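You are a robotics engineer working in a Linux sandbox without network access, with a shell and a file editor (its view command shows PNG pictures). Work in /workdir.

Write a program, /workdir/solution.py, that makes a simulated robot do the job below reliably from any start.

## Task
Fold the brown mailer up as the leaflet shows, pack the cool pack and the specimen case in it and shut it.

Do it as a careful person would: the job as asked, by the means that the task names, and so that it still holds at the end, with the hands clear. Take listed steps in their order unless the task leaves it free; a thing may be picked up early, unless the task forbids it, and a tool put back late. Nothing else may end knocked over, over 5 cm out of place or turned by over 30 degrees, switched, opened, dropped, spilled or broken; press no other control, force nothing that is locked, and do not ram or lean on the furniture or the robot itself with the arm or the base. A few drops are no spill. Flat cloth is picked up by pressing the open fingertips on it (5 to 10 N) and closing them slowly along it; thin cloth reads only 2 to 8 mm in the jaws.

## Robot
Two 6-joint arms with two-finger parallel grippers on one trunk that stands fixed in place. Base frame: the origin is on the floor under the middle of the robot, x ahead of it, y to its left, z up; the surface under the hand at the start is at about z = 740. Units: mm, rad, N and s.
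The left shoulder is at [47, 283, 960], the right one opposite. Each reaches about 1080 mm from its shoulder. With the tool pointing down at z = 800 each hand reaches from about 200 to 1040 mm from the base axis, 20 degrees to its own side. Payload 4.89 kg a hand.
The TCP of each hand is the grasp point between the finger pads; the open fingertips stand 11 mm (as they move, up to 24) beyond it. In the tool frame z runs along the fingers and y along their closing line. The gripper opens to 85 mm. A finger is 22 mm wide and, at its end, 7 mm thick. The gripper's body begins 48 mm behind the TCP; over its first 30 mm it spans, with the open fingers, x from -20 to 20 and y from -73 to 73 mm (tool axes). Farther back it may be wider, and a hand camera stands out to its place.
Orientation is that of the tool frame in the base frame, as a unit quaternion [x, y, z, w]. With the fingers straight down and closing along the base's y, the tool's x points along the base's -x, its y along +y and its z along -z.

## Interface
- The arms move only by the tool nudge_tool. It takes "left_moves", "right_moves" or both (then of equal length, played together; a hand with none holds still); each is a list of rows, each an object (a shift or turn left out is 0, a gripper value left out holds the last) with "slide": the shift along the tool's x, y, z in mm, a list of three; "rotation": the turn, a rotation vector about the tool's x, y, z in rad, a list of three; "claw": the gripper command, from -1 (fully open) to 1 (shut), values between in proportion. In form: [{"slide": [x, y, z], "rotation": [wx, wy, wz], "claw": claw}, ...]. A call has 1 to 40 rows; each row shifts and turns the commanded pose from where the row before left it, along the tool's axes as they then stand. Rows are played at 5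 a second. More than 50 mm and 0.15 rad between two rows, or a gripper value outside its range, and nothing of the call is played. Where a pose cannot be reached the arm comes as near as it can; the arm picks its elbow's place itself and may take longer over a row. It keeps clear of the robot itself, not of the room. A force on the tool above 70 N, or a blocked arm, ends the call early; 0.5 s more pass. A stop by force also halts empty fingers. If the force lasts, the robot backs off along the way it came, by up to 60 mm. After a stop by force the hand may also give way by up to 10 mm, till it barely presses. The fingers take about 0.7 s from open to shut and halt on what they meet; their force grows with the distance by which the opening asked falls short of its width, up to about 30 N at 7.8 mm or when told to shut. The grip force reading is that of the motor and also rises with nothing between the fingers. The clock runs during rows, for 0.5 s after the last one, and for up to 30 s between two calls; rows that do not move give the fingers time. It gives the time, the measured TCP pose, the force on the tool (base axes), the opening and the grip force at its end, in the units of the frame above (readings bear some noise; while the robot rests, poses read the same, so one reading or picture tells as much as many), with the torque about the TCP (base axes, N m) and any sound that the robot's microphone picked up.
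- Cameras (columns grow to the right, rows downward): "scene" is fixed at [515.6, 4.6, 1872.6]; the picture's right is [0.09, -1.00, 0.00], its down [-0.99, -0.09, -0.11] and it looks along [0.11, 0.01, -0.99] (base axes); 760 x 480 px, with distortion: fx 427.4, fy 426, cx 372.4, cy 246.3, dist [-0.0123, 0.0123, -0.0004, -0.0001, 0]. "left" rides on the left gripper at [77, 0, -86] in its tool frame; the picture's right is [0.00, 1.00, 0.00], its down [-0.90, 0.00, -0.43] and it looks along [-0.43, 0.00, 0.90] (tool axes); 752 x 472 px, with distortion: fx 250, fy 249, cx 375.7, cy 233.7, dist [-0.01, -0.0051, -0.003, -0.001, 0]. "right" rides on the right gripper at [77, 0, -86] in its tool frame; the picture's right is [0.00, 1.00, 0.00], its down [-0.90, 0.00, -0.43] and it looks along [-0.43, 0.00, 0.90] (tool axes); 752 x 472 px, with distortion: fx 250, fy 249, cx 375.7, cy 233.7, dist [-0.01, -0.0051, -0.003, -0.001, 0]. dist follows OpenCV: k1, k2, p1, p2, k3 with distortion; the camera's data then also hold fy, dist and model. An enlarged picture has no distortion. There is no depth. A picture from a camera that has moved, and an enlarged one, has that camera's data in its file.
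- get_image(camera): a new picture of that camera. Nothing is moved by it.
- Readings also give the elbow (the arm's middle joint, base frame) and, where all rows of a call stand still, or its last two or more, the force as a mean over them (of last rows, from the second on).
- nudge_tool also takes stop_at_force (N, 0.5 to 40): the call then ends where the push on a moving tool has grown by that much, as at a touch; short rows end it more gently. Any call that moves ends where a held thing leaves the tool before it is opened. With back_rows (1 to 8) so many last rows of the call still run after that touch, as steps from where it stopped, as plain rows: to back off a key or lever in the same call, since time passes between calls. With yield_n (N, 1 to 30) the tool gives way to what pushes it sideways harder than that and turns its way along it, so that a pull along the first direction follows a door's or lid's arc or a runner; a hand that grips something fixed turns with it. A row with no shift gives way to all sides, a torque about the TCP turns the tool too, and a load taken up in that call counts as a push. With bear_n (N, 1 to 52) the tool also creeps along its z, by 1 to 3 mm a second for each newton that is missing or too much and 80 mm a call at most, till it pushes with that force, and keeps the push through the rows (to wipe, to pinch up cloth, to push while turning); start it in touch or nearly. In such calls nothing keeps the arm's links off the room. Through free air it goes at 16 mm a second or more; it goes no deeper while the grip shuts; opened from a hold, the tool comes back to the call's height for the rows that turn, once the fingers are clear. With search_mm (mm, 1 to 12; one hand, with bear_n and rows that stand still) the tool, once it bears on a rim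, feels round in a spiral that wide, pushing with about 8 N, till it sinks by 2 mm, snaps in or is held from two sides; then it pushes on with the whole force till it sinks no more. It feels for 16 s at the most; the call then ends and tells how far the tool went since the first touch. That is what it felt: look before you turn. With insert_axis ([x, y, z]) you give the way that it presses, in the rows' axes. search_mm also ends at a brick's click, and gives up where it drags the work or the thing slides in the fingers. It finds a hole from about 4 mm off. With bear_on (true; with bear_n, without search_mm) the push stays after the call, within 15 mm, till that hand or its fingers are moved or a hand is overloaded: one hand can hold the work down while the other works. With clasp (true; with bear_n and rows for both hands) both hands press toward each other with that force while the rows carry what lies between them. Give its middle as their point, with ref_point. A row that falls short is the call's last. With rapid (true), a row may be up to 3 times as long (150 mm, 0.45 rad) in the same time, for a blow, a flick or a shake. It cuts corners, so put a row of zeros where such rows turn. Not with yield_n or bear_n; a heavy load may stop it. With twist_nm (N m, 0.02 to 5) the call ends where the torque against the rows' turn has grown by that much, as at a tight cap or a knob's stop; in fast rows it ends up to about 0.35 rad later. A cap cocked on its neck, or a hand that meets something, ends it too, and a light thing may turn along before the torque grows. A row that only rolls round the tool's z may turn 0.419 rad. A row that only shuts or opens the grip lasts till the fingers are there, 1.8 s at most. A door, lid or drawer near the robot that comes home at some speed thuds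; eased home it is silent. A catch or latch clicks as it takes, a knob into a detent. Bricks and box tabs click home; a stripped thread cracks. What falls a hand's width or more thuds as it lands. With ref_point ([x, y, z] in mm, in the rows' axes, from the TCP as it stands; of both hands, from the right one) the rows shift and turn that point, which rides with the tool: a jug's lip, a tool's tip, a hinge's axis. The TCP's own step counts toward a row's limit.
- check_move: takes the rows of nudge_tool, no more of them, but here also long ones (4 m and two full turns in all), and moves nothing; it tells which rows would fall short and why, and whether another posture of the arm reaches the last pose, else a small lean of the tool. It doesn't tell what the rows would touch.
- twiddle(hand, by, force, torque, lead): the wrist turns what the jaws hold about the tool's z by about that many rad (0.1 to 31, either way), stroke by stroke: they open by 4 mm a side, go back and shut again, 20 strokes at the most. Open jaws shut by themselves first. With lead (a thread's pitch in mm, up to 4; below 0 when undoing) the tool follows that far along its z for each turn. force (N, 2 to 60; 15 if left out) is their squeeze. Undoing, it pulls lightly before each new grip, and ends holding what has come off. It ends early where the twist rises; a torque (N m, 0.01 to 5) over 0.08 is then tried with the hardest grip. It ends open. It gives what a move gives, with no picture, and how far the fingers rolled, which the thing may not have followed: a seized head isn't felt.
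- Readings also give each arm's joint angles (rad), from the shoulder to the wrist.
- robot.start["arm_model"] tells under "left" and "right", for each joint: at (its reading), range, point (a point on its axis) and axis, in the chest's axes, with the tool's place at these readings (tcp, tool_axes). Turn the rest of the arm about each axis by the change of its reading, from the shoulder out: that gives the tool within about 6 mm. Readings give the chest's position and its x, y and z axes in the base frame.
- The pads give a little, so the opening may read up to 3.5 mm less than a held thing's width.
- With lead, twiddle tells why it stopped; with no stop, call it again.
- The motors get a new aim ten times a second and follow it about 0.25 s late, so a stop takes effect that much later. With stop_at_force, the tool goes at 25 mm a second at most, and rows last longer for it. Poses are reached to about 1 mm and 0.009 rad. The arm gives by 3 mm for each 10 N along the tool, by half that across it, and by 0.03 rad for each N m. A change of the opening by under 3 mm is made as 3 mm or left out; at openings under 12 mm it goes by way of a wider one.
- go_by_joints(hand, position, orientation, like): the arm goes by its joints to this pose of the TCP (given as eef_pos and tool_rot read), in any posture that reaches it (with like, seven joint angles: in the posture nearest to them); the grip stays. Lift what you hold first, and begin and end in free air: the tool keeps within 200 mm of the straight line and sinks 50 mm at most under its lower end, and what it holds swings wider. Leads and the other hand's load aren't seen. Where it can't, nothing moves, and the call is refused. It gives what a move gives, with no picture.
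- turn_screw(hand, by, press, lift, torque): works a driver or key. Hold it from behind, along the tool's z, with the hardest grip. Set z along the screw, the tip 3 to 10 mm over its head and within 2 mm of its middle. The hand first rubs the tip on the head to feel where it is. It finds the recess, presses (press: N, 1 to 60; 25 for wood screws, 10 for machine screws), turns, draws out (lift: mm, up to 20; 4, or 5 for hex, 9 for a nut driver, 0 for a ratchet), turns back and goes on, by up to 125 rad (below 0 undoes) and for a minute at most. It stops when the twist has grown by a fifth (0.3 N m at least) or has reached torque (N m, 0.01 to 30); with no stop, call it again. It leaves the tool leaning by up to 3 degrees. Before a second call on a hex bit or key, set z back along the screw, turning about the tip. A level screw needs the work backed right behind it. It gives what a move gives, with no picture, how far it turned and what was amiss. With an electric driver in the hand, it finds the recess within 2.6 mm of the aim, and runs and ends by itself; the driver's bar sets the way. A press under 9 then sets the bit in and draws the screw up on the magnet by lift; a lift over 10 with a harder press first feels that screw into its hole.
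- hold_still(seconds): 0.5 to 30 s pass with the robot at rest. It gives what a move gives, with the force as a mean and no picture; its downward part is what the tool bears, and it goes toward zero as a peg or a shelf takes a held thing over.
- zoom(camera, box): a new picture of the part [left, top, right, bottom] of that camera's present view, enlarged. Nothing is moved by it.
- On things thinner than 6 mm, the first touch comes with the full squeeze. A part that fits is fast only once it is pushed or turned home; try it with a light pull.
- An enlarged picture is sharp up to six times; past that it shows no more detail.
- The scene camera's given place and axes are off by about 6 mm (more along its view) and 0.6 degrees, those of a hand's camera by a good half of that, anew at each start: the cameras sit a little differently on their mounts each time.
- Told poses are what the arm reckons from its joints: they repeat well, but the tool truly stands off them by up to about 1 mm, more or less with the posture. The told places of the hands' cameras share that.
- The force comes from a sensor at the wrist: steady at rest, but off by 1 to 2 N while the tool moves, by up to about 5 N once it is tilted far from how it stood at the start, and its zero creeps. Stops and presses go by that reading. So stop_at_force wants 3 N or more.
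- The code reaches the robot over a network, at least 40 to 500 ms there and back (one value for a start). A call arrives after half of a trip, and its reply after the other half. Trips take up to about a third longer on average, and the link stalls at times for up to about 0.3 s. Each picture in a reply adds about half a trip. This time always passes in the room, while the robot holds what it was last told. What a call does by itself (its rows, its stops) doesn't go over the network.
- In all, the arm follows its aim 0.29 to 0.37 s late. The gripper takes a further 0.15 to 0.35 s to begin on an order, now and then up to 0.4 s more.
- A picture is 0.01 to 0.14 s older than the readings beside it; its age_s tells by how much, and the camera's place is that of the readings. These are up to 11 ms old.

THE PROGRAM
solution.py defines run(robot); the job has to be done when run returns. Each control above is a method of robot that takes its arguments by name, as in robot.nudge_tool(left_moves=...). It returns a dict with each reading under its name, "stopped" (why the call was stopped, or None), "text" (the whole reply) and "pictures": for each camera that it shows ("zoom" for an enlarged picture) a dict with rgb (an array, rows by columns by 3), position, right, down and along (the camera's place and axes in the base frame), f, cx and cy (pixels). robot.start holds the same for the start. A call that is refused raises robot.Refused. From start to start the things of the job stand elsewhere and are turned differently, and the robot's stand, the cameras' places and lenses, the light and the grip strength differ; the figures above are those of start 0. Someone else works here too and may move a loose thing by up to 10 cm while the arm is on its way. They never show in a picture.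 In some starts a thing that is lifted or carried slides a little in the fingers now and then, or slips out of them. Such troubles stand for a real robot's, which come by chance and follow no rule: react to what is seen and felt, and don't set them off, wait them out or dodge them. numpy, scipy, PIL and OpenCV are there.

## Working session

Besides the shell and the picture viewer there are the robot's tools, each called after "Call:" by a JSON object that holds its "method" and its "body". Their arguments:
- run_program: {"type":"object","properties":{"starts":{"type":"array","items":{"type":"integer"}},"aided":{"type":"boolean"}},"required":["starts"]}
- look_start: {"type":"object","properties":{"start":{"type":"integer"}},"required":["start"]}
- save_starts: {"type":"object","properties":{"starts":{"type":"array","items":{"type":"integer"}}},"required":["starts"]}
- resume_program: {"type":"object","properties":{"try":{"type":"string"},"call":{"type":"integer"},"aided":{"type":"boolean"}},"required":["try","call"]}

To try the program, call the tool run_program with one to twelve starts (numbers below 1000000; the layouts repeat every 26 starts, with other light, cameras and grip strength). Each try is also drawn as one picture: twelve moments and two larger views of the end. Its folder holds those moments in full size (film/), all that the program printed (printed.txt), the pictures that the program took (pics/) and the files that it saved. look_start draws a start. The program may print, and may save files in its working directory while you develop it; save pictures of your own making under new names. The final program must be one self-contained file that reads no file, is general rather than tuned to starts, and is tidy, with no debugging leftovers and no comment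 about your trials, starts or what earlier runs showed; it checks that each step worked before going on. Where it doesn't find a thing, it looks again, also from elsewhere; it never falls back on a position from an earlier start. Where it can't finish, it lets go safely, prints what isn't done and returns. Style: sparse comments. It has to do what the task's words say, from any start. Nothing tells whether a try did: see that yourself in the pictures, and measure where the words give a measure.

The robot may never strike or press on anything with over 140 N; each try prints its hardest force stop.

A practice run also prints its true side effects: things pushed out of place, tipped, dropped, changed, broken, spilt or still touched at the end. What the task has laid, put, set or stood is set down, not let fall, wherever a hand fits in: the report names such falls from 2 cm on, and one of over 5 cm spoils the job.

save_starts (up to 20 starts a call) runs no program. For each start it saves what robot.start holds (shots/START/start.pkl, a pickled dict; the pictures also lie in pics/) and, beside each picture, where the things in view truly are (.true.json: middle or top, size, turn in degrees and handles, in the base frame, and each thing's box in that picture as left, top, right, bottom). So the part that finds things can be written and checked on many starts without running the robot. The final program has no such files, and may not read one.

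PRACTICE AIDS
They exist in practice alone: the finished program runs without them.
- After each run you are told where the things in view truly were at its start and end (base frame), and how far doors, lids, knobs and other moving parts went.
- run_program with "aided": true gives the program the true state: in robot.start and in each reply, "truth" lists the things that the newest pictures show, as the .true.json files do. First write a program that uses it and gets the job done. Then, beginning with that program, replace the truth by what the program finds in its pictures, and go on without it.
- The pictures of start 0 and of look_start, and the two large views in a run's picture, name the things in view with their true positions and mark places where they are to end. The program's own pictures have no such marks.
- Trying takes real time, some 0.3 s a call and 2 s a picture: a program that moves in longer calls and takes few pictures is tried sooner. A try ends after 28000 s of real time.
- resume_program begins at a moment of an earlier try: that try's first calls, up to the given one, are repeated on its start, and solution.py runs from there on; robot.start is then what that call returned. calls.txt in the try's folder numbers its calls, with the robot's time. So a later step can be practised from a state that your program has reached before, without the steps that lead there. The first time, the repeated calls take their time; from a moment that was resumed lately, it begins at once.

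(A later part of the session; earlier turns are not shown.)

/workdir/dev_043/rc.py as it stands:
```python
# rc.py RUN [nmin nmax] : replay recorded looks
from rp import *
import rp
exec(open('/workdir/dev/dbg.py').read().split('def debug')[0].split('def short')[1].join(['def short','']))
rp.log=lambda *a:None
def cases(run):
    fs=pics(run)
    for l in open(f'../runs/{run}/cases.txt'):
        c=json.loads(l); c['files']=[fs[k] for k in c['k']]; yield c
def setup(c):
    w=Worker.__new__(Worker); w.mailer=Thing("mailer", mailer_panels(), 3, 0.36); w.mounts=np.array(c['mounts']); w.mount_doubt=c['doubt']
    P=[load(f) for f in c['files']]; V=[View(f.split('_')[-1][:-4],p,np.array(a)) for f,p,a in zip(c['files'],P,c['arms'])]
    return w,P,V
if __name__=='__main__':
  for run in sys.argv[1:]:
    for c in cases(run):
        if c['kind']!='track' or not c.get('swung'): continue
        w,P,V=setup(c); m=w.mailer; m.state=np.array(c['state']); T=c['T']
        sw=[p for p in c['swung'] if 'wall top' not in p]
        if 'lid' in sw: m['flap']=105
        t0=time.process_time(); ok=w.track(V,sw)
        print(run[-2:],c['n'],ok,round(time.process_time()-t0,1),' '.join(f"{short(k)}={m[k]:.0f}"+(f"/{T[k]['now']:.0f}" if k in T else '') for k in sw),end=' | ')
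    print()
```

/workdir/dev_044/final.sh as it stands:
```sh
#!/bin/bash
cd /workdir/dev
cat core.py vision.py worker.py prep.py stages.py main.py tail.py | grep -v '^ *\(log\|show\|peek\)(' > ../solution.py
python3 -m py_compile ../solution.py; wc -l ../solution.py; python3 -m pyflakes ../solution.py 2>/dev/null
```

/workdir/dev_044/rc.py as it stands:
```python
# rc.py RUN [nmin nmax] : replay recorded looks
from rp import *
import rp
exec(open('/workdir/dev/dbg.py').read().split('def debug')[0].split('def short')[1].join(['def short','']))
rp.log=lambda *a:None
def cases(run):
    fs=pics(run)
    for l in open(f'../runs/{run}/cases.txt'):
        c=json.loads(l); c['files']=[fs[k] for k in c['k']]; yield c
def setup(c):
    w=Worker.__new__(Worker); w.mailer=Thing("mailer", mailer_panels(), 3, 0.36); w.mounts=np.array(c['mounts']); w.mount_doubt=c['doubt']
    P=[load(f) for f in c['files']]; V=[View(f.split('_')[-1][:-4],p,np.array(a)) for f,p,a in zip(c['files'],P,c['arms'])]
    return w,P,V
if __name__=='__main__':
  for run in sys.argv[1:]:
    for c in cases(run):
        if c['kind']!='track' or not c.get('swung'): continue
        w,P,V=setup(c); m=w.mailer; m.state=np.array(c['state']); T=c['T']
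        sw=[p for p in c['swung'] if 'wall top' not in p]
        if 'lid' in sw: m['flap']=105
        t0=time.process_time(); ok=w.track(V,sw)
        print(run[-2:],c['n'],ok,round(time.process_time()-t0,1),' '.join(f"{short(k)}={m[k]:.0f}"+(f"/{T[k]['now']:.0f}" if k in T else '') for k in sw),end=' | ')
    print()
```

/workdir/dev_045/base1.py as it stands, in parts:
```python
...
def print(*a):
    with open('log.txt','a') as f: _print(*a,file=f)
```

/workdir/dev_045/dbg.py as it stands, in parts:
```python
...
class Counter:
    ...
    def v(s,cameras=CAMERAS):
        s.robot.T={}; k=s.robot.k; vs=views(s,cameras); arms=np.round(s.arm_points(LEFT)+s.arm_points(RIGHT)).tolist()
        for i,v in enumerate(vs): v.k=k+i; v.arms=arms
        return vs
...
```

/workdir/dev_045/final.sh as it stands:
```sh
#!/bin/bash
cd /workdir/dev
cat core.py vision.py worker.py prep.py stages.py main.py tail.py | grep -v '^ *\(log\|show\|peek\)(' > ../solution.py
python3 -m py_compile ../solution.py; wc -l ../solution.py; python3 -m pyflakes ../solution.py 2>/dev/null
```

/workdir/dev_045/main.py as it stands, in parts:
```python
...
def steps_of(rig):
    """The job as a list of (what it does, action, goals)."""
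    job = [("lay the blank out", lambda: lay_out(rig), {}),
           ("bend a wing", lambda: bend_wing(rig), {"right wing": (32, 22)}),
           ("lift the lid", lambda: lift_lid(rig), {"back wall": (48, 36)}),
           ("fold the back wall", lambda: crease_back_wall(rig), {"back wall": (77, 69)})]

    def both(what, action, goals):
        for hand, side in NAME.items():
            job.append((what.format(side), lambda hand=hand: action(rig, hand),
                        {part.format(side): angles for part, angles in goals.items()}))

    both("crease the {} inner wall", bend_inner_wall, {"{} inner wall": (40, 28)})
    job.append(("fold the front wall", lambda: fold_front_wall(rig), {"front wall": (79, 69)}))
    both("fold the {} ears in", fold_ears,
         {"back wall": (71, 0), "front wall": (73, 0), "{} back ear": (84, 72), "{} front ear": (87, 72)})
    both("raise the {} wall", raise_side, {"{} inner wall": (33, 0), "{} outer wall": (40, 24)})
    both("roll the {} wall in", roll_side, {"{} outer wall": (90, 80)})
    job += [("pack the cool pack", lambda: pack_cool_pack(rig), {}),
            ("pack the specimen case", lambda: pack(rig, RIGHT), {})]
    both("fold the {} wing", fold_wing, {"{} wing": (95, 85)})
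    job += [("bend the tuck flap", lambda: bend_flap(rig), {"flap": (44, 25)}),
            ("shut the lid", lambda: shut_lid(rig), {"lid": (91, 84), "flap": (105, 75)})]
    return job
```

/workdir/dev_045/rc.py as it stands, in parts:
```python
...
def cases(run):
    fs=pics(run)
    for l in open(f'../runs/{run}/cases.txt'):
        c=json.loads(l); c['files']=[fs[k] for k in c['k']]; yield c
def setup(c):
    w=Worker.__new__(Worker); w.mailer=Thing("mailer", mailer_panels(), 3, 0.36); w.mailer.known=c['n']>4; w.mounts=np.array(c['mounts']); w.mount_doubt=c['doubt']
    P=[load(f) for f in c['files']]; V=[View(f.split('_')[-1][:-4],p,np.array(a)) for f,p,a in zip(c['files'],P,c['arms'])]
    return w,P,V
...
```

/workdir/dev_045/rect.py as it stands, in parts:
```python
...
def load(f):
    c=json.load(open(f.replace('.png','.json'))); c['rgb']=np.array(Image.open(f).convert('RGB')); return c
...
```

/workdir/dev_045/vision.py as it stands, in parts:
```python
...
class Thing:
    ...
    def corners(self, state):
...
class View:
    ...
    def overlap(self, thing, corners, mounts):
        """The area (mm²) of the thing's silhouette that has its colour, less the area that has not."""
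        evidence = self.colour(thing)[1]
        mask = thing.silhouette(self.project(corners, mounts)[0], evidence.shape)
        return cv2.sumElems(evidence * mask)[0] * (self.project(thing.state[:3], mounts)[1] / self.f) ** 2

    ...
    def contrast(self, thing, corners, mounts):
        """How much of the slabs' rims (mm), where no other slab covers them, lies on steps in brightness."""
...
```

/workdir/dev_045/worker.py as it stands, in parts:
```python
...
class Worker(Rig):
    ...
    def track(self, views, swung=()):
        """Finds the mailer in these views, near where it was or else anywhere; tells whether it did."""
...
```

```bash
cd /workdir/dev; cat > lid3.py <<'EOF'
from rc import *
for r in sorted(glob.glob('../runs/044_*')):
    r=r.split('/')[-1]
    if r=='044_start35': continue
    for c in [c for c in cases(r) if c['kind']=='track' and 'lid' in c['swung']]:
        w,P,V=setup(c); m=w.mailer; o=[]
        for bw in (None,89):
            m.state=np.array(c['state'])
            if bw: m['back wall']=bw
            b=m['back wall']
            A=np.arange(72,100,3); S=[]
            for a in A:
                m['lid']=a; cs=m.corners(m.state); S.append(sum(v.overlap(m,cs,w.mounts)+8*v.contrast(m,cs,w.mounts) for v in V)-4*abs(a-91))
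            m['lid']=91
            w.track(V,c['swung'])
            o.append(f"bw {b:.0f} {np.round(np.array(S)-max(S)).astype(int)} -> {m['lid']:.0f} {m['flap']:.0f}")
        print(r[4:],*o,flush=True)
EOF
python3 lid3.py
```

```text
start26 bw 91 [-4854 -3848 -2829 -1619  -668  -431  -404     0  -121   -45] -> 105 105 bw 89 [-6204 -4692 -4063 -2678 -1631  -441  -527  -322   -28     0] -> 120 105
start27 bw 91 [-6000 -4907 -3724 -2030 -1448 -1079  -546  -114  -146     0] -> 99 105 bw 89 [-7074 -5773 -4775 -3481 -1413  -407  -227     0   -85  -281] -> 93 85
start29 bw 90 [-7834 -6232 -4605 -2625 -1006  -539  -981     0  -688 -1076] -> 92 85 bw 89 [-8043 -6610 -4835 -3670 -1701  -204  -286  -122     0  -628] -> 96 90
start30 bw 91 [-6146 -5269 -4298 -2839 -1169  -634 -1079     0   -19  -288] -> 92 99 bw 89 [-8196 -7457 -6214 -4701 -2771 -1150  -257  -286     0  -213] -> 95 83
start30 bw 92 [-5474 -4635 -3638 -2263  -997  -612  -240     0   -65  -289] -> 93 111 bw 89 [-8056 -7142 -5798 -4476 -2715 -1134  -121   -69     0  -524] -> 95 83
start30 bw 92 [-5883 -4977 -3571 -2475 -1138  -515  -369     0  -276   -48] -> 92 85 bw 89 [-8287 -7468 -6193 -4797 -2905 -1305  -538  -236     0  -659] -> 96 96
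start37 bw 91 [-3861 -2973 -2617 -1538  -549   -98  -379     0  -296  -307] -> 92 85 bw 89 [-4762 -4262 -3761 -3145 -1979  -649  -135  -142     0  -472] -> 96 87
start38 bw 90 [-7211 -5687 -4259 -2656  -901  -427  -660     0  -518 -1024] -> 93 84 bw 89 [-7512 -6568 -5358 -3619 -2009  -518  -526     0    -5  -897] -> 93 90
start39 bw 90 [-7030 -5421 -3926 -2565  -974  -467  -540     0  -627  -923] -> 93 90 bw 89 [-7010 -5595 -4556 -3727 -1641  -130    -4     0  -108  -744] -> 93 90
start40 bw 91 [-6755 -5631 -4379 -2710 -1104  -158  -246     0  -461  -566] -> 93 99 bw 89 [-8116 -7163 -6310 -4894 -2728  -942  -444     0     0  -716] -> 96 96
start41 bw 91 [-5636 -4266 -3441 -2088  -913  -263  -359     0  -453  -339] -> 105 105 bw 89 [-6956 -5861 -4622 -3727 -1920  -380  -591  -316     0  -397] -> 95 83
start42 bw 91 [-6827 -5518 -3928 -2232 -1124  -709  -690     0  -732  -894] -> 93 90 bw 89 [-6918 -5703 -4316 -3441 -1579  -268  -471  -296     0  -647] -> 95 83
start44 bw 91 [-6307 -4952 -3578 -1685  -483   -30  -309     0  -526  -736] -> 93 90 bw 89 [-8032 -6762 -5508 -4559 -2349  -493     0   -20  -213  -821] -> 90 105
```

```bash
cd /workdir; python3 - <<'EOF'
import json,glob
zs=[]
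for f in sorted(glob.glob('shots/*/pics/*scene*.true.json')):
    T=json.load(open(f)); T=T if isinstance(T,list) else T.get('things',T)
    for t in T:
        if t['name']=='cool pack': zs.append((round(t['centre'][2],1),tuple(t['size'])))
print(len(zs),sorted(set(zs)))
EOF
cd dev; sed -i 's/{"lid": (91, 84), "flap": (105, 75)}/{"back wall": (89, 0), "lid": (91, 83), "flap": (105, 75)}/' main.py; grep -n "shut the lid" main.py; ./final.sh; diff ../solution.py ../dev_045/solution_final.py; awk 'length>120' ../solution.py
```

```text
60 [(749.0, (100.0, 52.0, 18.0))]
59:            ("shut the lid", lambda: shut_lid(rig), {"back wall": (89, 0), "lid": (91, 83), "flap": (105, 75)})]
1221 ../solution.py
1206c1206
<             ("shut the lid", lambda: shut_lid(rig), {"back wall": (89, 0), "lid": (91, 83), "flap": (105, 75)})]
---
>             ("shut the lid", lambda: shut_lid(rig), {"lid": (91, 84), "flap": (105, 75)})]
```

```bash
cd /workdir; md5sum solution.py
```

```text
9cf7a0fd626ba1c851406ab7ac207daf  solution.py
```

Call:
{"method": "run_program", "body": {"starts": [104,105,106,107,108,109,110,111,112,113,114,115]}}

```text
start 104: the program ran to its end; ended at 732 s after 426 calls; force stops 0; side effects: none; picture: runs/048_start104/film.png
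truly, at the start (base frame, mm): brown mailer middle [743.0, 31.0, 741.0], turned -96.0 degrees; cool pack middle [784.0, 419.0, 749.0], turned -119.0 degrees; brown mailer inside top [747.0, 31.0, 743.0], turned -96.0 degrees; specimen case middle [597.0, -372.0, 749.0], turned -109.0 degrees; brown mailer left inner wall middle [763.0, 226.0, 741.0], turned to 0.0 degrees (shut 90.0, open 0.0); brown mailer right inner wall middle [723.0, -164.0, 741.0], turned to 0.0 degrees (shut 90.0, open 0.0); brown mailer left wall top middle [760.0, 193.0, 741.0], turned to 0.0 degrees (shut 90.0, open 0.0); brown mailer left front ear middle [665.0, 162.0, 741.0], turned to -0.0 degrees (shut 90.0, open 0.0); brown mailer right wall top middle [726.0, -131.0, 741.0], turned to 0.0 degrees (shut 90.0, open 0.0); brown mailer left outer wall middle [756.0, 159.0, 741.0], turned to 0.0 degrees (shut 90.0, open 0.0); brown mailer right outer wall middle [730.0, -97.0, 741.0], turned to 0.0 degrees (shut 90.0, open 0.0); brown mailer right back ear middle [820.0, -100.0, 741.0], turned to 0.0 degrees (shut 90.0, open 0.0); brown mailer right front ear middle [640.0, -81.0, 741.0], turned to -0.0 degrees (shut 90.0, open 0.0); brown mailer left back ear middle [846.0, 143.0, 741.0], turned to 0.0 degrees (shut 90.0, open 0.0); brown mailer right lid wing middle [914.0, -97.0, 741.0], turned to 0.0 degrees (shut 90.0, open 0.0); brown mailer front wall middle [652.0, 40.0, 741.0], turned to 0.0 degrees (shut 90.0, open 0.0)
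truly, at the end (base frame, mm): brown mailer right wall top middle [646.0, -93.0, 803.0], turned to 89.9 degrees (shut 90.0, open 0.0); brown mailer left wall top middle [643.0, 98.0, 802.0], turned to 90.6 degrees (shut 90.0, open 0.0); brown mailer right outer wall middle [646.0, -96.0, 772.0], turned to 89.5 degrees (shut 90.0, open 0.0); brown mailer left outer wall middle [643.0, 101.0, 772.0], turned to 89.6 degrees (shut 90.0, open 0.0); brown mailer right lid wing middle [645.0, -83.0, 778.0], turned to 94.7 degrees (shut 90.0, open 0.0); brown mailer left lid wing middle [643.0, 88.0, 778.0], turned to 94.6 degrees (shut 90.0, open 0.0); brown mailer right inner wall middle [646.0, -89.0, 773.0], turned to 89.5 degrees (shut 90.0, open 0.0); brown mailer left inner wall middle [643.0, 94.0, 772.0], turned to 88.7 degrees (shut 90.0, open 0.0); brown mailer lid middle [645.0, 3.0, 800.0], turned to 90.8 degrees (shut 90.0, open 0.0); brown mailer front wall middle [582.0, 2.0, 772.0], turned to 89.2 degrees (shut 90.0, open 0.0); brown mailer tuck flap middle [585.0, 2.0, 771.0], turned to 88.8 degrees (shut 90.0, open 0.0); brown mailer back wall middle [705.0, 3.0, 772.0], turned to 91.2 degrees (shut 90.0, open 0.0)
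truly, parts that move: brown mailer left inner wall turns from 90 (shut) to 0 (open) degrees: 0 at the start, 0 to 124.2 on the way, 88.7 at the end; brown mailer right inner wall turns from 90 (shut) to 0 (open) degrees: 0 at the start, 0 to 122.5 on the way, 89.5 at the end; brown mailer left wall top turns from 90 (shut) to 0 (open) degrees: 0 at the start, -1 to 91.9 on the way, 90.6 at the end; brown mailer left front ear turns from 90 (shut) to 0 (open) degrees: -0 at the start, -0 to 150.2 on the way, 89.5 at the end; brown mailer right wall top turns from 90 (shut) to 0 (open) degrees: 0 at the start, -0.9 to 90 on the way, 89.9 at the end; brown mailer left outer wall turns from 90 (shut) to 0 (open) degrees: 0 at the start, -0.1 to 90.4 on the way, 89.6 at the end; brown mailer right outer wall turns from 90 (shut) to 0 (open) degrees: 0 at the start, 0 to 93.2 on the way, 89.5 at the end; brown mailer right back ear turns from 90 (shut) to 0 (open) degrees: 0 at the start, -1.8 to 146.5 on the way, 89.5 at the end
The mailer is folded, packed and shut.

start 105: the program ran to its end; ended at 721 s after 415 calls; force stops 0; side effects: none; picture: runs/048_start105/film.png
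truly, at the start (base frame, mm): brown mailer middle [755.0, -152.0, 741.0], turned -82.0 degrees; cool pack middle [678.0, 265.0, 749.0], turned -48.0 degrees; brown mailer inside top [759.0, -151.0, 743.0], turned -82.0 degrees; specimen case middle [848.0, -451.0, 749.0], turned 129.0 degrees; brown mailer right front ear middle [683.0, -286.0, 741.0], turned to -0.0 degrees (shut 90.0, open 0.0); brown mailer right inner wall middle [783.0, -346.0, 741.0], turned to 0.0 degrees (shut 90.0, open 0.0); brown mailer right wall top middle [779.0, -313.0, 741.0], turned to 0.0 degrees (shut 90.0, open 0.0); brown mailer left inner wall middle [727.0, 42.0, 741.0], turned to 0.0 degrees (shut 90.0, open 0.0); brown mailer right outer wall middle [774.0, -279.0, 741.0], turned to 0.0 degrees (shut 90.0, open 0.0); brown mailer left wall top middle [731.0, 10.0, 741.0], turned to 0.0 degrees (shut 90.0, open 0.0); brown mailer left front ear middle [647.0, -44.0, 741.0], turned to -0.0 degrees (shut 90.0, open 0.0); brown mailer front wall middle [664.0, -165.0, 741.0], turned to 0.0 degrees (shut 90.0, open 0.0); brown mailer left outer wall middle [736.0, -24.0, 741.0], turned to 0.0 degrees (shut 90.0, open 0.0); brown mailer right back ear middle [862.0, -260.0, 741.0], turned to 0.0 degrees (shut 90.0, open 0.0); brown mailer left back ear middle [827.0, -17.0, 741.0], turned to 0.0 degrees (shut 90.0, open 0.0); brown mailer back wall middle [846.0, -138.0, 741.0], turned to -0.0 degrees (shut 90.0, open 0.0)
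truly, at the end (base frame, mm): brown mailer right wall top middle [663.0, -102.0, 802.0], turned to 93.1 degrees (shut 90.0, open 0.0); brown mailer left wall top middle [662.0, 88.0, 802.0], turned to 90.7 degrees (shut 90.0, open 0.0); brown mailer right outer wall middle [663.0, -106.0, 772.0], turned to 89.6 degrees (shut 90.0, open 0.0); brown mailer left outer wall middle [662.0, 92.0, 772.0], turned to 89.6 degrees (shut 90.0, open 0.0); brown mailer right lid wing middle [663.0, -92.0, 778.0], turned to 94.7 degrees (shut 90.0, open 0.0); brown mailer left lid wing middle [662.0, 79.0, 778.0], turned to 93.7 degrees (shut 90.0, open 0.0); brown mailer right inner wall middle [663.0, -98.0, 772.0], turned to 86.2 degrees (shut 90.0, open 0.0); brown mailer left inner wall middle [662.0, 84.0, 772.0], turned to 88.6 degrees (shut 90.0, open 0.0); brown mailer lid middle [663.0, -7.0, 801.0], turned to 90.2 degrees (shut 90.0, open 0.0); brown mailer tuck flap middle [604.0, -7.0, 772.0], turned to 89.4 degrees (shut 90.0, open 0.0); brown mailer front wall middle [601.0, -7.0, 772.0], turned to 89.2 degrees (shut 90.0, open 0.0); brown mailer back wall middle [724.0, -7.0, 772.0], turned to 91.1 degrees (shut 90.0, open 0.0)
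truly, parts that move: brown mailer right front ear turns from 90 (shut) to 0 (open) degrees: -0 at the start, -0 to 150.1 on the way, 89.5 at the end; brown mailer right inner wall turns from 90 (shut) to 0 (open) degrees: 0 at the start, 0 to 125 on the way, 86.2 at the end; brown mailer right wall top turns from 90 (shut) to 0 (open) degrees: 0 at the start, -1 to 94.4 on the way, 93.1 at the end; brown mailer left inner wall turns from 90 (shut) to 0 (open) degrees: 0 at the start, 0 to 125.9 on the way, 88.6 at the end; brown mailer right outer wall turns from 90 (shut) to 0 (open) degrees: 0 at the start, 0 to 92.6 on the way, 89.6 at the end; brown mailer left wall top turns from 90 (shut) to 0 (open) degrees: 0 at the start, -0.9 to 92 on the way, 90.7 at the end; brown mailer left front ear turns from 90 (shut) to 0 (open) degrees: -0 at the start, -0 to 149.6 on the way, 89.5 at the end; brown mailer front wall turns from 90 (shut) to 0 (open) degrees: 0 at the start, -0.2 to 134 on the way, 89.2 at the end
The mailer is folded, packed and shut.

start 106: the program ran to its end; ended at 776 s after 442 calls; force stops 0; side effects: none; picture: runs/048_start106/film.png
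truly, at the start (base frame, mm): brown mailer middle [646.0, -74.0, 741.0], turned -97.0 degrees; cool pack middle [780.0, 266.0, 749.0], turned -133.0 degrees; brown mailer inside top [650.0, -74.0, 743.0], turned -97.0 degrees; specimen case middle [857.0, -326.0, 749.0], turned 19.0 degrees; brown mailer left front ear middle [570.0, 58.0, 741.0], turned to -0.0 degrees (shut 90.0, open 0.0); brown mailer right inner wall middle [623.0, -269.0, 741.0], turned to 0.0 degrees (shut 90.0, open 0.0); brown mailer left inner wall middle [669.0, 121.0, 741.0], turned to 0.0 degrees (shut 90.0, open 0.0); brown mailer right wall top middle [627.0, -236.0, 741.0], turned to 0.0 degrees (shut 90.0, open 0.0); brown mailer left wall top middle [665.0, 88.0, 741.0], turned to 0.0 degrees (shut 90.0, open 0.0); brown mailer right back ear middle [721.0, -206.0, 741.0], turned to 0.0 degrees (shut 90.0, open 0.0); brown mailer right outer wall middle [631.0, -202.0, 741.0], turned to 0.0 degrees (shut 90.0, open 0.0); brown mailer left outer wall middle [661.0, 54.0, 741.0], turned to 0.0 degrees (shut 90.0, open 0.0); brown mailer right lid wing middle [815.0, -205.0, 741.0], turned to 0.0 degrees (shut 90.0, open 0.0); brown mailer right front ear middle [541.0, -185.0, 741.0], turned to -0.0 degrees (shut 90.0, open 0.0); brown mailer front wall middle [555.0, -63.0, 741.0], turned to 0.0 degrees (shut 90.0, open 0.0); brown mailer left back ear middle [750.0, 37.0, 741.0], turned to 0.0 degrees (shut 90.0, open 0.0)
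truly, at the end (base frame, mm): brown mailer right wall top middle [642.0, -96.0, 803.0], turned to 89.9 degrees (shut 90.0, open 0.0); brown mailer left wall top middle [645.0, 95.0, 802.0], turned to 90.6 degrees (shut 90.0, open 0.0); brown mailer right outer wall middle [642.0, -99.0, 772.0], turned to 89.5 degrees (shut 90.0, open 0.0); brown mailer left outer wall middle [645.0, 98.0, 772.0], turned to 89.6 degrees (shut 90.0, open 0.0); brown mailer right lid wing middle [642.0, -85.0, 778.0], turned to 95.9 degrees (shut 90.0, open 0.0); brown mailer left lid wing middle [645.0, 85.0, 778.0], turned to 94.6 degrees (shut 90.0, open 0.0); brown mailer right inner wall middle [642.0, -92.0, 773.0], turned to 89.5 degrees (shut 90.0, open 0.0); brown mailer left inner wall middle [645.0, 91.0, 772.0], turned to 88.7 degrees (shut 90.0, open 0.0); brown mailer lid middle [644.0, -1.0, 800.0], turned to 90.9 degrees (shut 90.0, open 0.0); brown mailer front wall middle [582.0, 1.0, 772.0], turned to 89.3 degrees (shut 90.0, open 0.0); brown mailer tuck flap middle [585.0, 1.0, 771.0], turned to 88.7 degrees (shut 90.0, open 0.0); brown mailer back wall middle [704.0, -2.0, 772.0], turned to 91.1 degrees (shut 90.0, open 0.0)
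truly, parts that move: brown mailer left front ear turns from 90 (shut) to 0 (open) degrees: -0 at the start, -0 to 149.8 on the way, 89.5 at the end; brown mailer right inner wall turns from 90 (shut) to 0 (open) degrees: 0 at the start, 0 to 122.8 on the way, 89.5 at the end; brown mailer left inner wall turns from 90 (shut) to 0 (open) degrees: 0 at the start, 0 to 123.8 on the way, 88.7 at the end; brown mailer right wall top turns from 90 (shut) to 0 (open) degrees: 0 at the start, -1.1 to 91.1 on the way, 89.9 at the end; brown mailer left wall top turns from 90 (shut) to 0 (open) degrees: 0 at the start, -0.8 to 91.8 on the way, 90.6 at the end; brown mailer right back ear turns from 90 (shut) to 0 (open) degrees: 0 at the start, -1.9 to 145.2 on the way, 89.5 at the end; brown mailer right outer wall turns from 90 (shut) to 0 (open) degrees: 0 at the start, -0.1 to 93.6 on the way, 89.5 at the end; brown mailer left outer wall turns from 90 (shut) to 0 (open) degrees: 0 at the start, -0.1 to 90.5 on the way, 89.6 at the end
The mailer is folded, packed and shut.

start 107: the program ran to its end; ended at 814 s after 421 calls; force stops 0; side effects: none; picture: runs/048_start107/film.png
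truly, at the start (base frame, mm): brown mailer middle [731.0, 100.0, 741.0], turned -122.0 degrees; cool pack middle [624.0, 386.0, 749.0], turned -21.0 degrees; brown mailer inside top [734.0, 98.0, 743.0], turned -122.0 degrees; specimen case middle [721.0, -169.0, 749.0], turned -55.0 degrees; brown mailer left front ear middle [719.0, 252.0, 741.0], turned to -0.0 degrees (shut 90.0, open 0.0); brown mailer right inner wall middle [627.0, -66.0, 741.0], turned to 0.0 degrees (shut 90.0, open 0.0); brown mailer right wall top middle [644.0, -38.0, 741.0], turned to 0.0 degrees (shut 90.0, open 0.0); brown mailer right outer wall middle [662.0, -9.0, 741.0], turned to 0.0 degrees (shut 90.0, open 0.0); brown mailer front wall middle [653.0, 149.0, 741.0], turned to 0.0 degrees (shut 90.0, open 0.0); brown mailer left wall top middle [817.0, 238.0, 741.0], turned to 0.0 degrees (shut 90.0, open 0.0); brown mailer left inner wall middle [835.0, 266.0, 741.0], turned to 0.0 degrees (shut 90.0, open 0.0); brown mailer left outer wall middle [799.0, 210.0, 741.0], turned to 0.0 degrees (shut 90.0, open 0.0); brown mailer right back ear middle [743.0, -52.0, 741.0], turned to 0.0 degrees (shut 90.0, open 0.0); brown mailer right front ear middle [589.0, 45.0, 741.0], turned to -0.0 degrees (shut 90.0, open 0.0); brown mailer right lid wing middle [828.0, -90.0, 741.0], turned to 0.0 degrees (shut 90.0, open 0.0); brown mailer left back ear middle [873.0, 156.0, 741.0], turned to 0.0 degrees (shut 90.0, open 0.0)
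truly, at the end (base frame, mm): brown mailer middle [645.0, 4.0, 741.0], turned -90.0 degrees; brown mailer left wall top middle [646.0, 99.0, 802.0], turned to 90.9 degrees (shut 90.0, open 0.0); brown mailer right wall top middle [644.0, -91.0, 803.0], turned to 89.8 degrees (shut 90.0, open 0.0); brown mailer left outer wall middle [646.0, 103.0, 772.0], turned to 89.6 degrees (shut 90.0, open 0.0); brown mailer right outer wall middle [644.0, -94.0, 772.0], turned to 89.5 degrees (shut 90.0, open 0.0); brown mailer left lid wing middle [646.0, 89.0, 778.0], turned to 94.7 degrees (shut 90.0, open 0.0); brown mailer right lid wing middle [645.0, -81.0, 778.0], turned to 95.0 degrees (shut 90.0, open 0.0); brown mailer left inner wall middle [646.0, 95.0, 772.0], turned to 88.5 degrees (shut 90.0, open 0.0); brown mailer right inner wall middle [644.0, -87.0, 773.0], turned to 89.5 degrees (shut 90.0, open 0.0); brown mailer lid middle [645.0, 4.0, 800.0], turned to 91.0 degrees (shut 90.0, open 0.0); brown mailer front wall middle [583.0, 5.0, 772.0], turned to 89.2 degrees (shut 90.0, open 0.0); brown mailer tuck flap middle [586.0, 4.0, 771.0], turned to 88.6 degrees (shut 90.0, open 0.0); brown mailer back wall middle [706.0, 4.0, 772.0], turned to 91.2 degrees (shut 90.0, open 0.0)
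truly, parts that move: brown mailer left front ear turns from 90 (shut) to 0 (open) degrees: -0 at the start, -0.4 to 150.9 on the way, 89.5 at the end; brown mailer right inner wall turns from 90 (shut) to 0 (open) degrees: 0 at the start, 0 to 122.1 on the way, 89.5 at the end; brown mailer right wall top turns from 90 (shut) to 0 (open) degrees: 0 at the start, -1.1 to 91.1 on the way, 89.8 at the end; brown mailer right outer wall turns from 90 (shut) to 0 (open) degrees: 0 at the start, -0.1 to 91.5 on the way, 89.5 at the end; brown mailer front wall turns from 90 (shut) to 0 (open) degrees: 0 at the start, 0 to 134.3 on the way, 89.2 at the end; brown mailer left wall top turns from 90 (shut) to 0 (open) degrees: 0 at the start, -1 to 92.1 on the way, 90.9 at the end; brown mailer left inner wall turns from 90 (shut) to 0 (open) degrees: 0 at the start, 0 to 124.4 on the way, 88.5 at the end; brown mailer left outer wall turns from 90 (shut) to 0 (open) degrees: 0 at the start, -0.1 to 90.5 on the way, 89.6 at the end
The mailer is folded, packed and shut.

start 108: the program ran to its end; ended at 758 s after 430 calls; force stops 0; side effects: none; picture: runs/048_start108/film.png
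truly, at the start (base frame, mm): brown mailer middle [642.0, 21.0, 741.0], turned -110.0 degrees; cool pack middle [803.0, 251.0, 749.0], turned 126.0 degrees; brown mailer inside top [646.0, 19.0, 743.0], turned -110.0 degrees; specimen case middle [757.0, -358.0, 749.0], turned 49.0 degrees; brown mailer left inner wall middle [710.0, 205.0, 741.0], turned to 0.0 degrees (shut 90.0, open 0.0); brown mailer left wall top middle [699.0, 174.0, 741.0], turned to 0.0 degrees (shut 90.0, open 0.0); brown mailer left front ear middle [599.0, 167.0, 741.0], turned to -0.0 degrees (shut 90.0, open 0.0); brown mailer left outer wall middle [687.0, 142.0, 741.0], turned to 0.0 degrees (shut 90.0, open 0.0); brown mailer left back ear middle [770.0, 104.0, 741.0], turned to 0.0 degrees (shut 90.0, open 0.0); brown mailer right lid wing middle [776.0, -146.0, 741.0], turned to 0.0 degrees (shut 90.0, open 0.0); brown mailer right back ear middle [685.0, -125.0, 741.0], turned to 0.0 degrees (shut 90.0, open 0.0); brown mailer front wall middle [556.0, 53.0, 741.0], turned to 0.0 degrees (shut 90.0, open 0.0); brown mailer right inner wall middle [574.0, -163.0, 741.0], turned to 0.0 degrees (shut 90.0, open 0.0); brown mailer right wall top middle [586.0, -132.0, 741.0], turned to 0.0 degrees (shut 90.0, open 0.0); brown mailer right outer wall middle [597.0, -100.0, 741.0], turned to 0.0 degrees (shut 90.0, open 0.0); brown mailer back wall middle [729.0, -11.0, 741.0], turned to -0.0 degrees (shut 90.0, open 0.0)
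truly, at the end (base frame, mm): brown mailer middle [642.0, -1.0, 741.0], turned -92.0 degrees; brown mailer left wall top middle [645.0, 94.0, 802.0], turned to 92.5 degrees (shut 90.0, open 0.0); brown mailer right wall top middle [639.0, -97.0, 803.0], turned to 90.2 degrees (shut 90.0, open 0.0); brown mailer left outer wall middle [645.0, 97.0, 772.0], turned to 89.6 degrees (shut 90.0, open 0.0); brown mailer right outer wall middle [639.0, -100.0, 772.0], turned to 89.5 degrees (shut 90.0, open 0.0); brown mailer left lid wing middle [645.0, 84.0, 778.0], turned to 94.2 degrees (shut 90.0, open 0.0); brown mailer right lid wing middle [639.0, -87.0, 778.0], turned to 94.1 degrees (shut 90.0, open 0.0); brown mailer left inner wall middle [645.0, 90.0, 772.0], turned to 86.8 degrees (shut 90.0, open 0.0); brown mailer right inner wall middle [639.0, -93.0, 772.0], turned to 89.2 degrees (shut 90.0, open 0.0); brown mailer lid middle [642.0, -1.0, 800.0], turned to 90.9 degrees (shut 90.0, open 0.0); brown mailer front wall middle [580.0, 1.0, 772.0], turned to 89.3 degrees (shut 90.0, open 0.0); brown mailer tuck flap middle [583.0, 1.0, 771.0], turned to 88.7 degrees (shut 90.0, open 0.0); brown mailer back wall middle [703.0, -3.0, 772.0], turned to 91.0 degrees (shut 90.0, open 0.0)
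truly, parts that move: brown mailer left inner wall turns from 90 (shut) to 0 (open) degrees: 0 at the start, 0 to 127.1 on the way, 86.8 at the end; brown mailer left wall top turns from 90 (shut) to 0 (open) degrees: 0 at the start, -1.2 to 93.7 on the way, 92.5 at the end; brown mailer left front ear turns from 90 (shut) to 0 (open) degrees: -0 at the start, -0 to 150.1 on the way, 89.5 at the end; brown mailer left outer wall turns from 90 (shut) to 0 (open) degrees: 0 at the start, -0.1 to 90.5 on the way, 89.6 at the end; brown mailer left back ear turns from 90 (shut) to 0 (open) degrees: 0 at the start, -2.8 to 144.9 on the way, 89.5 at the end; brown mailer right lid wing turns from 90 (shut) to 0 (open) degrees: 0 at the start, 0 to 159.3 on the way, 94.1 at the end; brown mailer right back ear turns from 90 (shut) to 0 (open) degrees: 0 at the start, -2.8 to 144.3 on the way, 89.5 at the end; brown mailer front wall turns from 90 (shut) to 0 (open) degrees: 0 at the start, 0 to 132 on the way, 89.3 at the end
The mailer is folded, packed and shut.

start 109: the program ran to its end; ended at 868 s after 432 calls; force stops 0; side effects: none; picture: runs/048_start109/film.png
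truly, at the start (base frame, mm): brown mailer middle [774.0, -14.0, 741.0], turned -167.0 degrees; cool pack middle [739.0, 275.0, 749.0], turned -42.0 degrees; brown mailer inside top [775.0, -17.0, 743.0], turned -167.0 degrees; specimen case middle [817.0, -422.0, 749.0], turned 47.0 degrees; brown mailer right lid wing middle [709.0, -217.0, 741.0], turned to 0.0 degrees (shut 90.0, open 0.0); brown mailer right front ear middle [635.0, 47.0, 741.0], turned to -0.0 degrees (shut 90.0, open 0.0); brown mailer tuck flap middle [835.0, -276.0, 741.0], turned to -0.0 degrees (shut 90.0, open 0.0); brown mailer right back ear middle [676.0, -130.0, 741.0], turned to 0.0 degrees (shut 90.0, open 0.0); brown mailer lid middle [816.0, -191.0, 741.0], turned to -0.0 degrees (shut 90.0, open 0.0); brown mailer front wall middle [754.0, 76.0, 741.0], turned to 0.0 degrees (shut 90.0, open 0.0); brown mailer back wall middle [795.0, -103.0, 741.0], turned to -0.0 degrees (shut 90.0, open 0.0); brown mailer right outer wall middle [649.0, -43.0, 741.0], turned to 0.0 degrees (shut 90.0, open 0.0); brown mailer right wall top middle [616.0, -50.0, 741.0], turned to 0.0 degrees (shut 90.0, open 0.0); brown mailer right inner wall middle [583.0, -58.0, 741.0], turned to 0.0 degrees (shut 90.0, open 0.0); brown mailer left lid wing middle [923.0, -168.0, 741.0], turned to 0.0 degrees (shut 90.0, open 0.0); brown mailer left front ear middle [873.0, 103.0, 741.0], turned to -0.0 degrees (shut 90.0, open 0.0)
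truly, at the end (base frame, mm): brown mailer middle [642.0, 3.0, 741.0], turned -91.0 degrees; brown mailer left wall top middle [643.0, 98.0, 803.0], turned to 89.7 degrees (shut 90.0, open 0.0); brown mailer right wall top middle [641.0, -92.0, 803.0], turned to 89.4 degrees (shut 90.0, open 0.0); brown mailer left outer wall middle [643.0, 102.0, 772.0], turned to 89.6 degrees (shut 90.0, open 0.0); brown mailer right outer wall middle [641.0, -96.0, 772.0], turned to 89.5 degrees (shut 90.0, open 0.0); brown mailer left lid wing middle [643.0, 88.0, 778.0], turned to 94.2 degrees (shut 90.0, open 0.0); brown mailer right lid wing middle [641.0, -82.0, 778.0], turned to 94.9 degrees (shut 90.0, open 0.0); brown mailer left inner wall middle [643.0, 94.0, 773.0], turned to 89.6 degrees (shut 90.0, open 0.0); brown mailer right inner wall middle [641.0, -88.0, 773.0], turned to 89.9 degrees (shut 90.0, open 0.0); brown mailer lid middle [642.0, 3.0, 800.0], turned to 90.9 degrees (shut 90.0, open 0.0); brown mailer front wall middle [580.0, 4.0, 772.0], turned to 89.2 degrees (shut 90.0, open 0.0); brown mailer tuck flap middle [583.0, 4.0, 771.0], turned to 88.7 degrees (shut 90.0, open 0.0); brown mailer back wall middle [703.0, 2.0, 772.0], turned to 91.2 degrees (shut 90.0, open 0.0)
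truly, parts that move: brown mailer right lid wing turns from 90 (shut) to 0 (open) degrees: 0 at the start, 0 to 161.2 on the way, 94.9 at the end; brown mailer right front ear turns from 90 (shut) to 0 (open) degrees: -0 at the start, -0 to 148.4 on the way, 89.5 at the end; brown mailer tuck flap turns from 90 (shut) to 0 (open) degrees: -0 at the start, -0 to 125.5 on the way, 88.7 at the end; brown mailer right back ear turns from 90 (shut) to 0 (open) degrees: 0 at the start, -2.6 to 146.8 on the way, 89.5 at the end; brown mailer lid turns from 90 (shut) to 0 (open) degrees: -0 at the start, -2 to 90.9 on the way, 90.9 at the end; brown mailer front wall turns from 90 (shut) to 0 (open) degrees: 0 at the start, 0 to 133.6 on the way, 89.2 at the end; brown mailer back wall turns from 90 (shut) to 0 (open) degrees: -0 at the start, -0 to 136.2 on the way, 91.2 at the end; brown mailer right outer wall turns from 90 (shut) to 0 (open) degrees: 0 at the start, -0.2 to 92.2 on the way, 89.5 at the end
The mailer is folded, packed and shut.

start 110: the program ran to its end; ended at 914 s after 436 calls; force stops 0; side effects: none; picture: runs/048_start110/film.png
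truly, at the start (base frame, mm): brown mailer middle [814.0, -95.0, 741.0], turned 152.0 degrees; cool pack middle [770.0, 295.0, 749.0], turned 41.0 degrees; brown mailer inside top [812.0, -98.0, 743.0], turned 152.0 degrees; specimen case middle [861.0, -498.0, 749.0], turned 49.0 degrees; brown mailer tuck flap middle [688.0, -333.0, 741.0], turned to -0.0 degrees (shut 90.0, open 0.0); brown mailer right inner wall middle [640.0, -3.0, 741.0], turned to 0.0 degrees (shut 90.0, open 0.0); brown mailer lid middle [729.0, -256.0, 741.0], turned to -0.0 degrees (shut 90.0, open 0.0); brown mailer right wall top middle [670.0, -19.0, 741.0], turned to 0.0 degrees (shut 90.0, open 0.0); brown mailer left lid wing middle [825.0, -308.0, 741.0], turned to 0.0 degrees (shut 90.0, open 0.0); brown mailer right lid wing middle [631.0, -206.0, 741.0], turned to 0.0 degrees (shut 90.0, open 0.0); brown mailer right front ear middle [748.0, 43.0, 741.0], turned to -0.0 degrees (shut 90.0, open 0.0); brown mailer right outer wall middle [700.0, -34.0, 741.0], turned to 0.0 degrees (shut 90.0, open 0.0); brown mailer back wall middle [771.0, -176.0, 741.0], turned to -0.0 degrees (shut 90.0, open 0.0); brown mailer left back ear middle [880.0, -232.0, 741.0], turned to 0.0 degrees (shut 90.0, open 0.0); brown mailer right back ear middle [663.0, -118.0, 741.0], turned to 0.0 degrees (shut 90.0, open 0.0); brown mailer left outer wall middle [928.0, -155.0, 741.0], turned to 0.0 degrees (shut 90.0, open 0.0)
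truly, at the end (base frame, mm): brown mailer middle [661.0, 1.0, 741.0], turned -91.0 degrees; brown mailer left wall top middle [662.0, 96.0, 803.0], turned to 89.4 degrees (shut 90.0, open 0.0); brown mailer right wall top middle [660.0, -94.0, 802.0], turned to 91.0 degrees (shut 90.0, open 0.0); brown mailer right outer wall middle [660.0, -97.0, 772.0], turned to 89.5 degrees (shut 90.0, open 0.0); brown mailer left outer wall middle [662.0, 100.0, 772.0], turned to 89.6 degrees (shut 90.0, open 0.0); brown mailer left lid wing middle [662.0, 86.0, 778.0], turned to 95.0 degrees (shut 90.0, open 0.0); brown mailer right lid wing middle [660.0, -84.0, 778.0], turned to 94.9 degrees (shut 90.0, open 0.0); brown mailer left inner wall middle [662.0, 92.0, 773.0], turned to 89.9 degrees (shut 90.0, open 0.0); brown mailer right inner wall middle [660.0, -90.0, 772.0], turned to 88.4 degrees (shut 90.0, open 0.0); brown mailer lid middle [662.0, 1.0, 800.0], turned to 90.9 degrees (shut 90.0, open 0.0); brown mailer front wall middle [599.0, 2.0, 772.0], turned to 89.3 degrees (shut 90.0, open 0.0); brown mailer tuck flap middle [602.0, 2.0, 771.0], turned to 88.7 degrees (shut 90.0, open 0.0); brown mailer back wall middle [722.0, 0.0, 772.0], turned to 91.1 degrees (shut 90.0, open 0.0)
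truly, parts that move: brown mailer tuck flap turns from 90 (shut) to 0 (open) degrees: -0 at the start, -0 to 124.9 on the way, 88.7 at the end; brown mailer right inner wall turns from 90 (shut) to 0 (open) degrees: 0 at the start, -0.1 to 124.4 on the way, 88.4 at the end; brown mailer lid turns from 90 (shut) to 0 (open) degrees: -0 at the start, -2.1 to 90.9 on the way, 90.9 at the end; brown mailer right wall top turns from 90 (shut) to 0 (open) degrees: 0 at the start, -0.8 to 92.3 on the way, 91 at the end; brown mailer left lid wing turns from 90 (shut) to 0 (open) degrees: 0 at the start, 0 to 160.8 on the way, 95 at the end; brown mailer right lid wing turns from 90 (shut) to 0 (open) degrees: 0 at the start, 0 to 160.8 on the way, 94.9 at the end; brown mailer right front ear turns from 90 (shut) to 0 (open) degrees: -0 at the start, -0.8 to 148.1 on the way, 89.5 at the end; brown mailer right outer wall turns from 90 (shut) to 0 (open) degrees: 0 at the start, -0.1 to 92.4 on the way, 89.5 at the end
The mailer is folded, packed and shut.

start 111: the program ran to its end; ended at 782 s after 460 calls; force stops 0; side effects: none; picture: runs/048_start111/film.png
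truly, at the start (base frame, mm): brown mailer middle [698.0, -195.0, 741.0], turned 115.0 degrees; cool pack middle [745.0, 175.0, 749.0], turned -68.0 degrees; brown mailer inside top [694.0, -196.0, 743.0], turned 115.0 degrees; specimen case middle [625.0, -496.0, 749.0], turned 85.0 degrees; brown mailer left lid wing middle [578.0, -371.0, 741.0], turned to 0.0 degrees (shut 90.0, open 0.0); brown mailer right inner wall middle [616.0, -17.0, 741.0], turned to 0.0 degrees (shut 90.0, open 0.0); brown mailer right wall top middle [630.0, -47.0, 741.0], turned to 0.0 degrees (shut 90.0, open 0.0); brown mailer left back ear middle [667.0, -344.0, 741.0], turned to 0.0 degrees (shut 90.0, open 0.0); brown mailer tuck flap middle [454.0, -308.0, 741.0], turned to -0.0 degrees (shut 90.0, open 0.0); brown mailer right front ear middle [729.0, -46.0, 741.0], turned to -0.0 degrees (shut 90.0, open 0.0); brown mailer right outer wall middle [644.0, -78.0, 741.0], turned to 0.0 degrees (shut 90.0, open 0.0); brown mailer lid middle [533.0, -271.0, 741.0], turned to -0.0 degrees (shut 90.0, open 0.0); brown mailer right back ear middle [564.0, -122.0, 741.0], turned to 0.0 degrees (shut 90.0, open 0.0); brown mailer back wall middle [614.0, -233.0, 741.0], turned to -0.0 degrees (shut 90.0, open 0.0); brown mailer left inner wall middle [781.0, -373.0, 741.0], turned to 0.0 degrees (shut 90.0, open 0.0); brown mailer left wall top middle [767.0, -343.0, 741.0], turned to 0.0 degrees (shut 90.0, open 0.0)
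truly, at the end (base frame, mm): brown mailer middle [642.0, 2.0, 741.0], turned -91.0 degrees; brown mailer right wall top middle [641.0, -93.0, 802.0], turned to 91.2 degrees (shut 90.0, open 0.0); brown mailer left wall top middle [644.0, 97.0, 802.0], turned to 90.9 degrees (shut 90.0, open 0.0); brown mailer right outer wall middle [641.0, -97.0, 772.0], turned to 89.6 degrees (shut 90.0, open 0.0); brown mailer left outer wall middle [644.0, 101.0, 772.0], turned to 89.6 degrees (shut 90.0, open 0.0); brown mailer right lid wing middle [641.0, -83.0, 778.0], turned to 94.5 degrees (shut 90.0, open 0.0); brown mailer left lid wing middle [644.0, 87.0, 778.0], turned to 94.4 degrees (shut 90.0, open 0.0); brown mailer right inner wall middle [641.0, -89.0, 772.0], turned to 88.2 degrees (shut 90.0, open 0.0); brown mailer left inner wall middle [644.0, 93.0, 772.0], turned to 88.4 degrees (shut 90.0, open 0.0); brown mailer lid middle [643.0, 2.0, 800.0], turned to 90.8 degrees (shut 90.0, open 0.0); brown mailer front wall middle [581.0, 3.0, 772.0], turned to 89.2 degrees (shut 90.0, open 0.0); brown mailer tuck flap middle [584.0, 3.0, 771.0], turned to 88.8 degrees (shut 90.0, open 0.0); brown mailer back wall middle [703.0, 1.0, 772.0], turned to 91.2 degrees (shut 90.0, open 0.0)
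truly, parts that move: brown mailer left lid wing turns from 90 (shut) to 0 (open) degrees: 0 at the start, -0.1 to 160.6 on the way, 94.4 at the end; brown mailer right inner wall turns from 90 (shut) to 0 (open) degrees: 0 at the start, 0 to 126.4 on the way, 88.2 at the end; brown mailer right wall top turns from 90 (shut) to 0 (open) degrees: 0 at the start, -0.9 to 92.4 on the way, 91.2 at the end; brown mailer left back ear turns from 90 (shut) to 0 (open) degrees: 0 at the start, -2.4 to 145.1 on the way, 89.5 at the end; brown mailer tuck flap turns from 90 (shut) to 0 (open) degrees: -0 at the start, -0 to 124.9 on the way, 88.8 at the end; brown mailer right front ear turns from 90 (shut) to 0 (open) degrees: -0 at the start, -0.2 to 151.4 on the way, 89.5 at the end; brown mailer right outer wall turns from 90 (shut) to 0 (open) degrees: 0 at the start, -0.1 to 92.2 on the way, 89.6 at the end; brown mailer lid turns from 90 (shut) to 0 (open) degrees: -0 at the start, -1.8 to 90.8 on the way, 90.8 at the end
The mailer is folded, packed and shut.

start 112: the program ran to its end; ended at 893 s after 446 calls; force stops 0; side effects: none; picture: runs/048_start112/film.png
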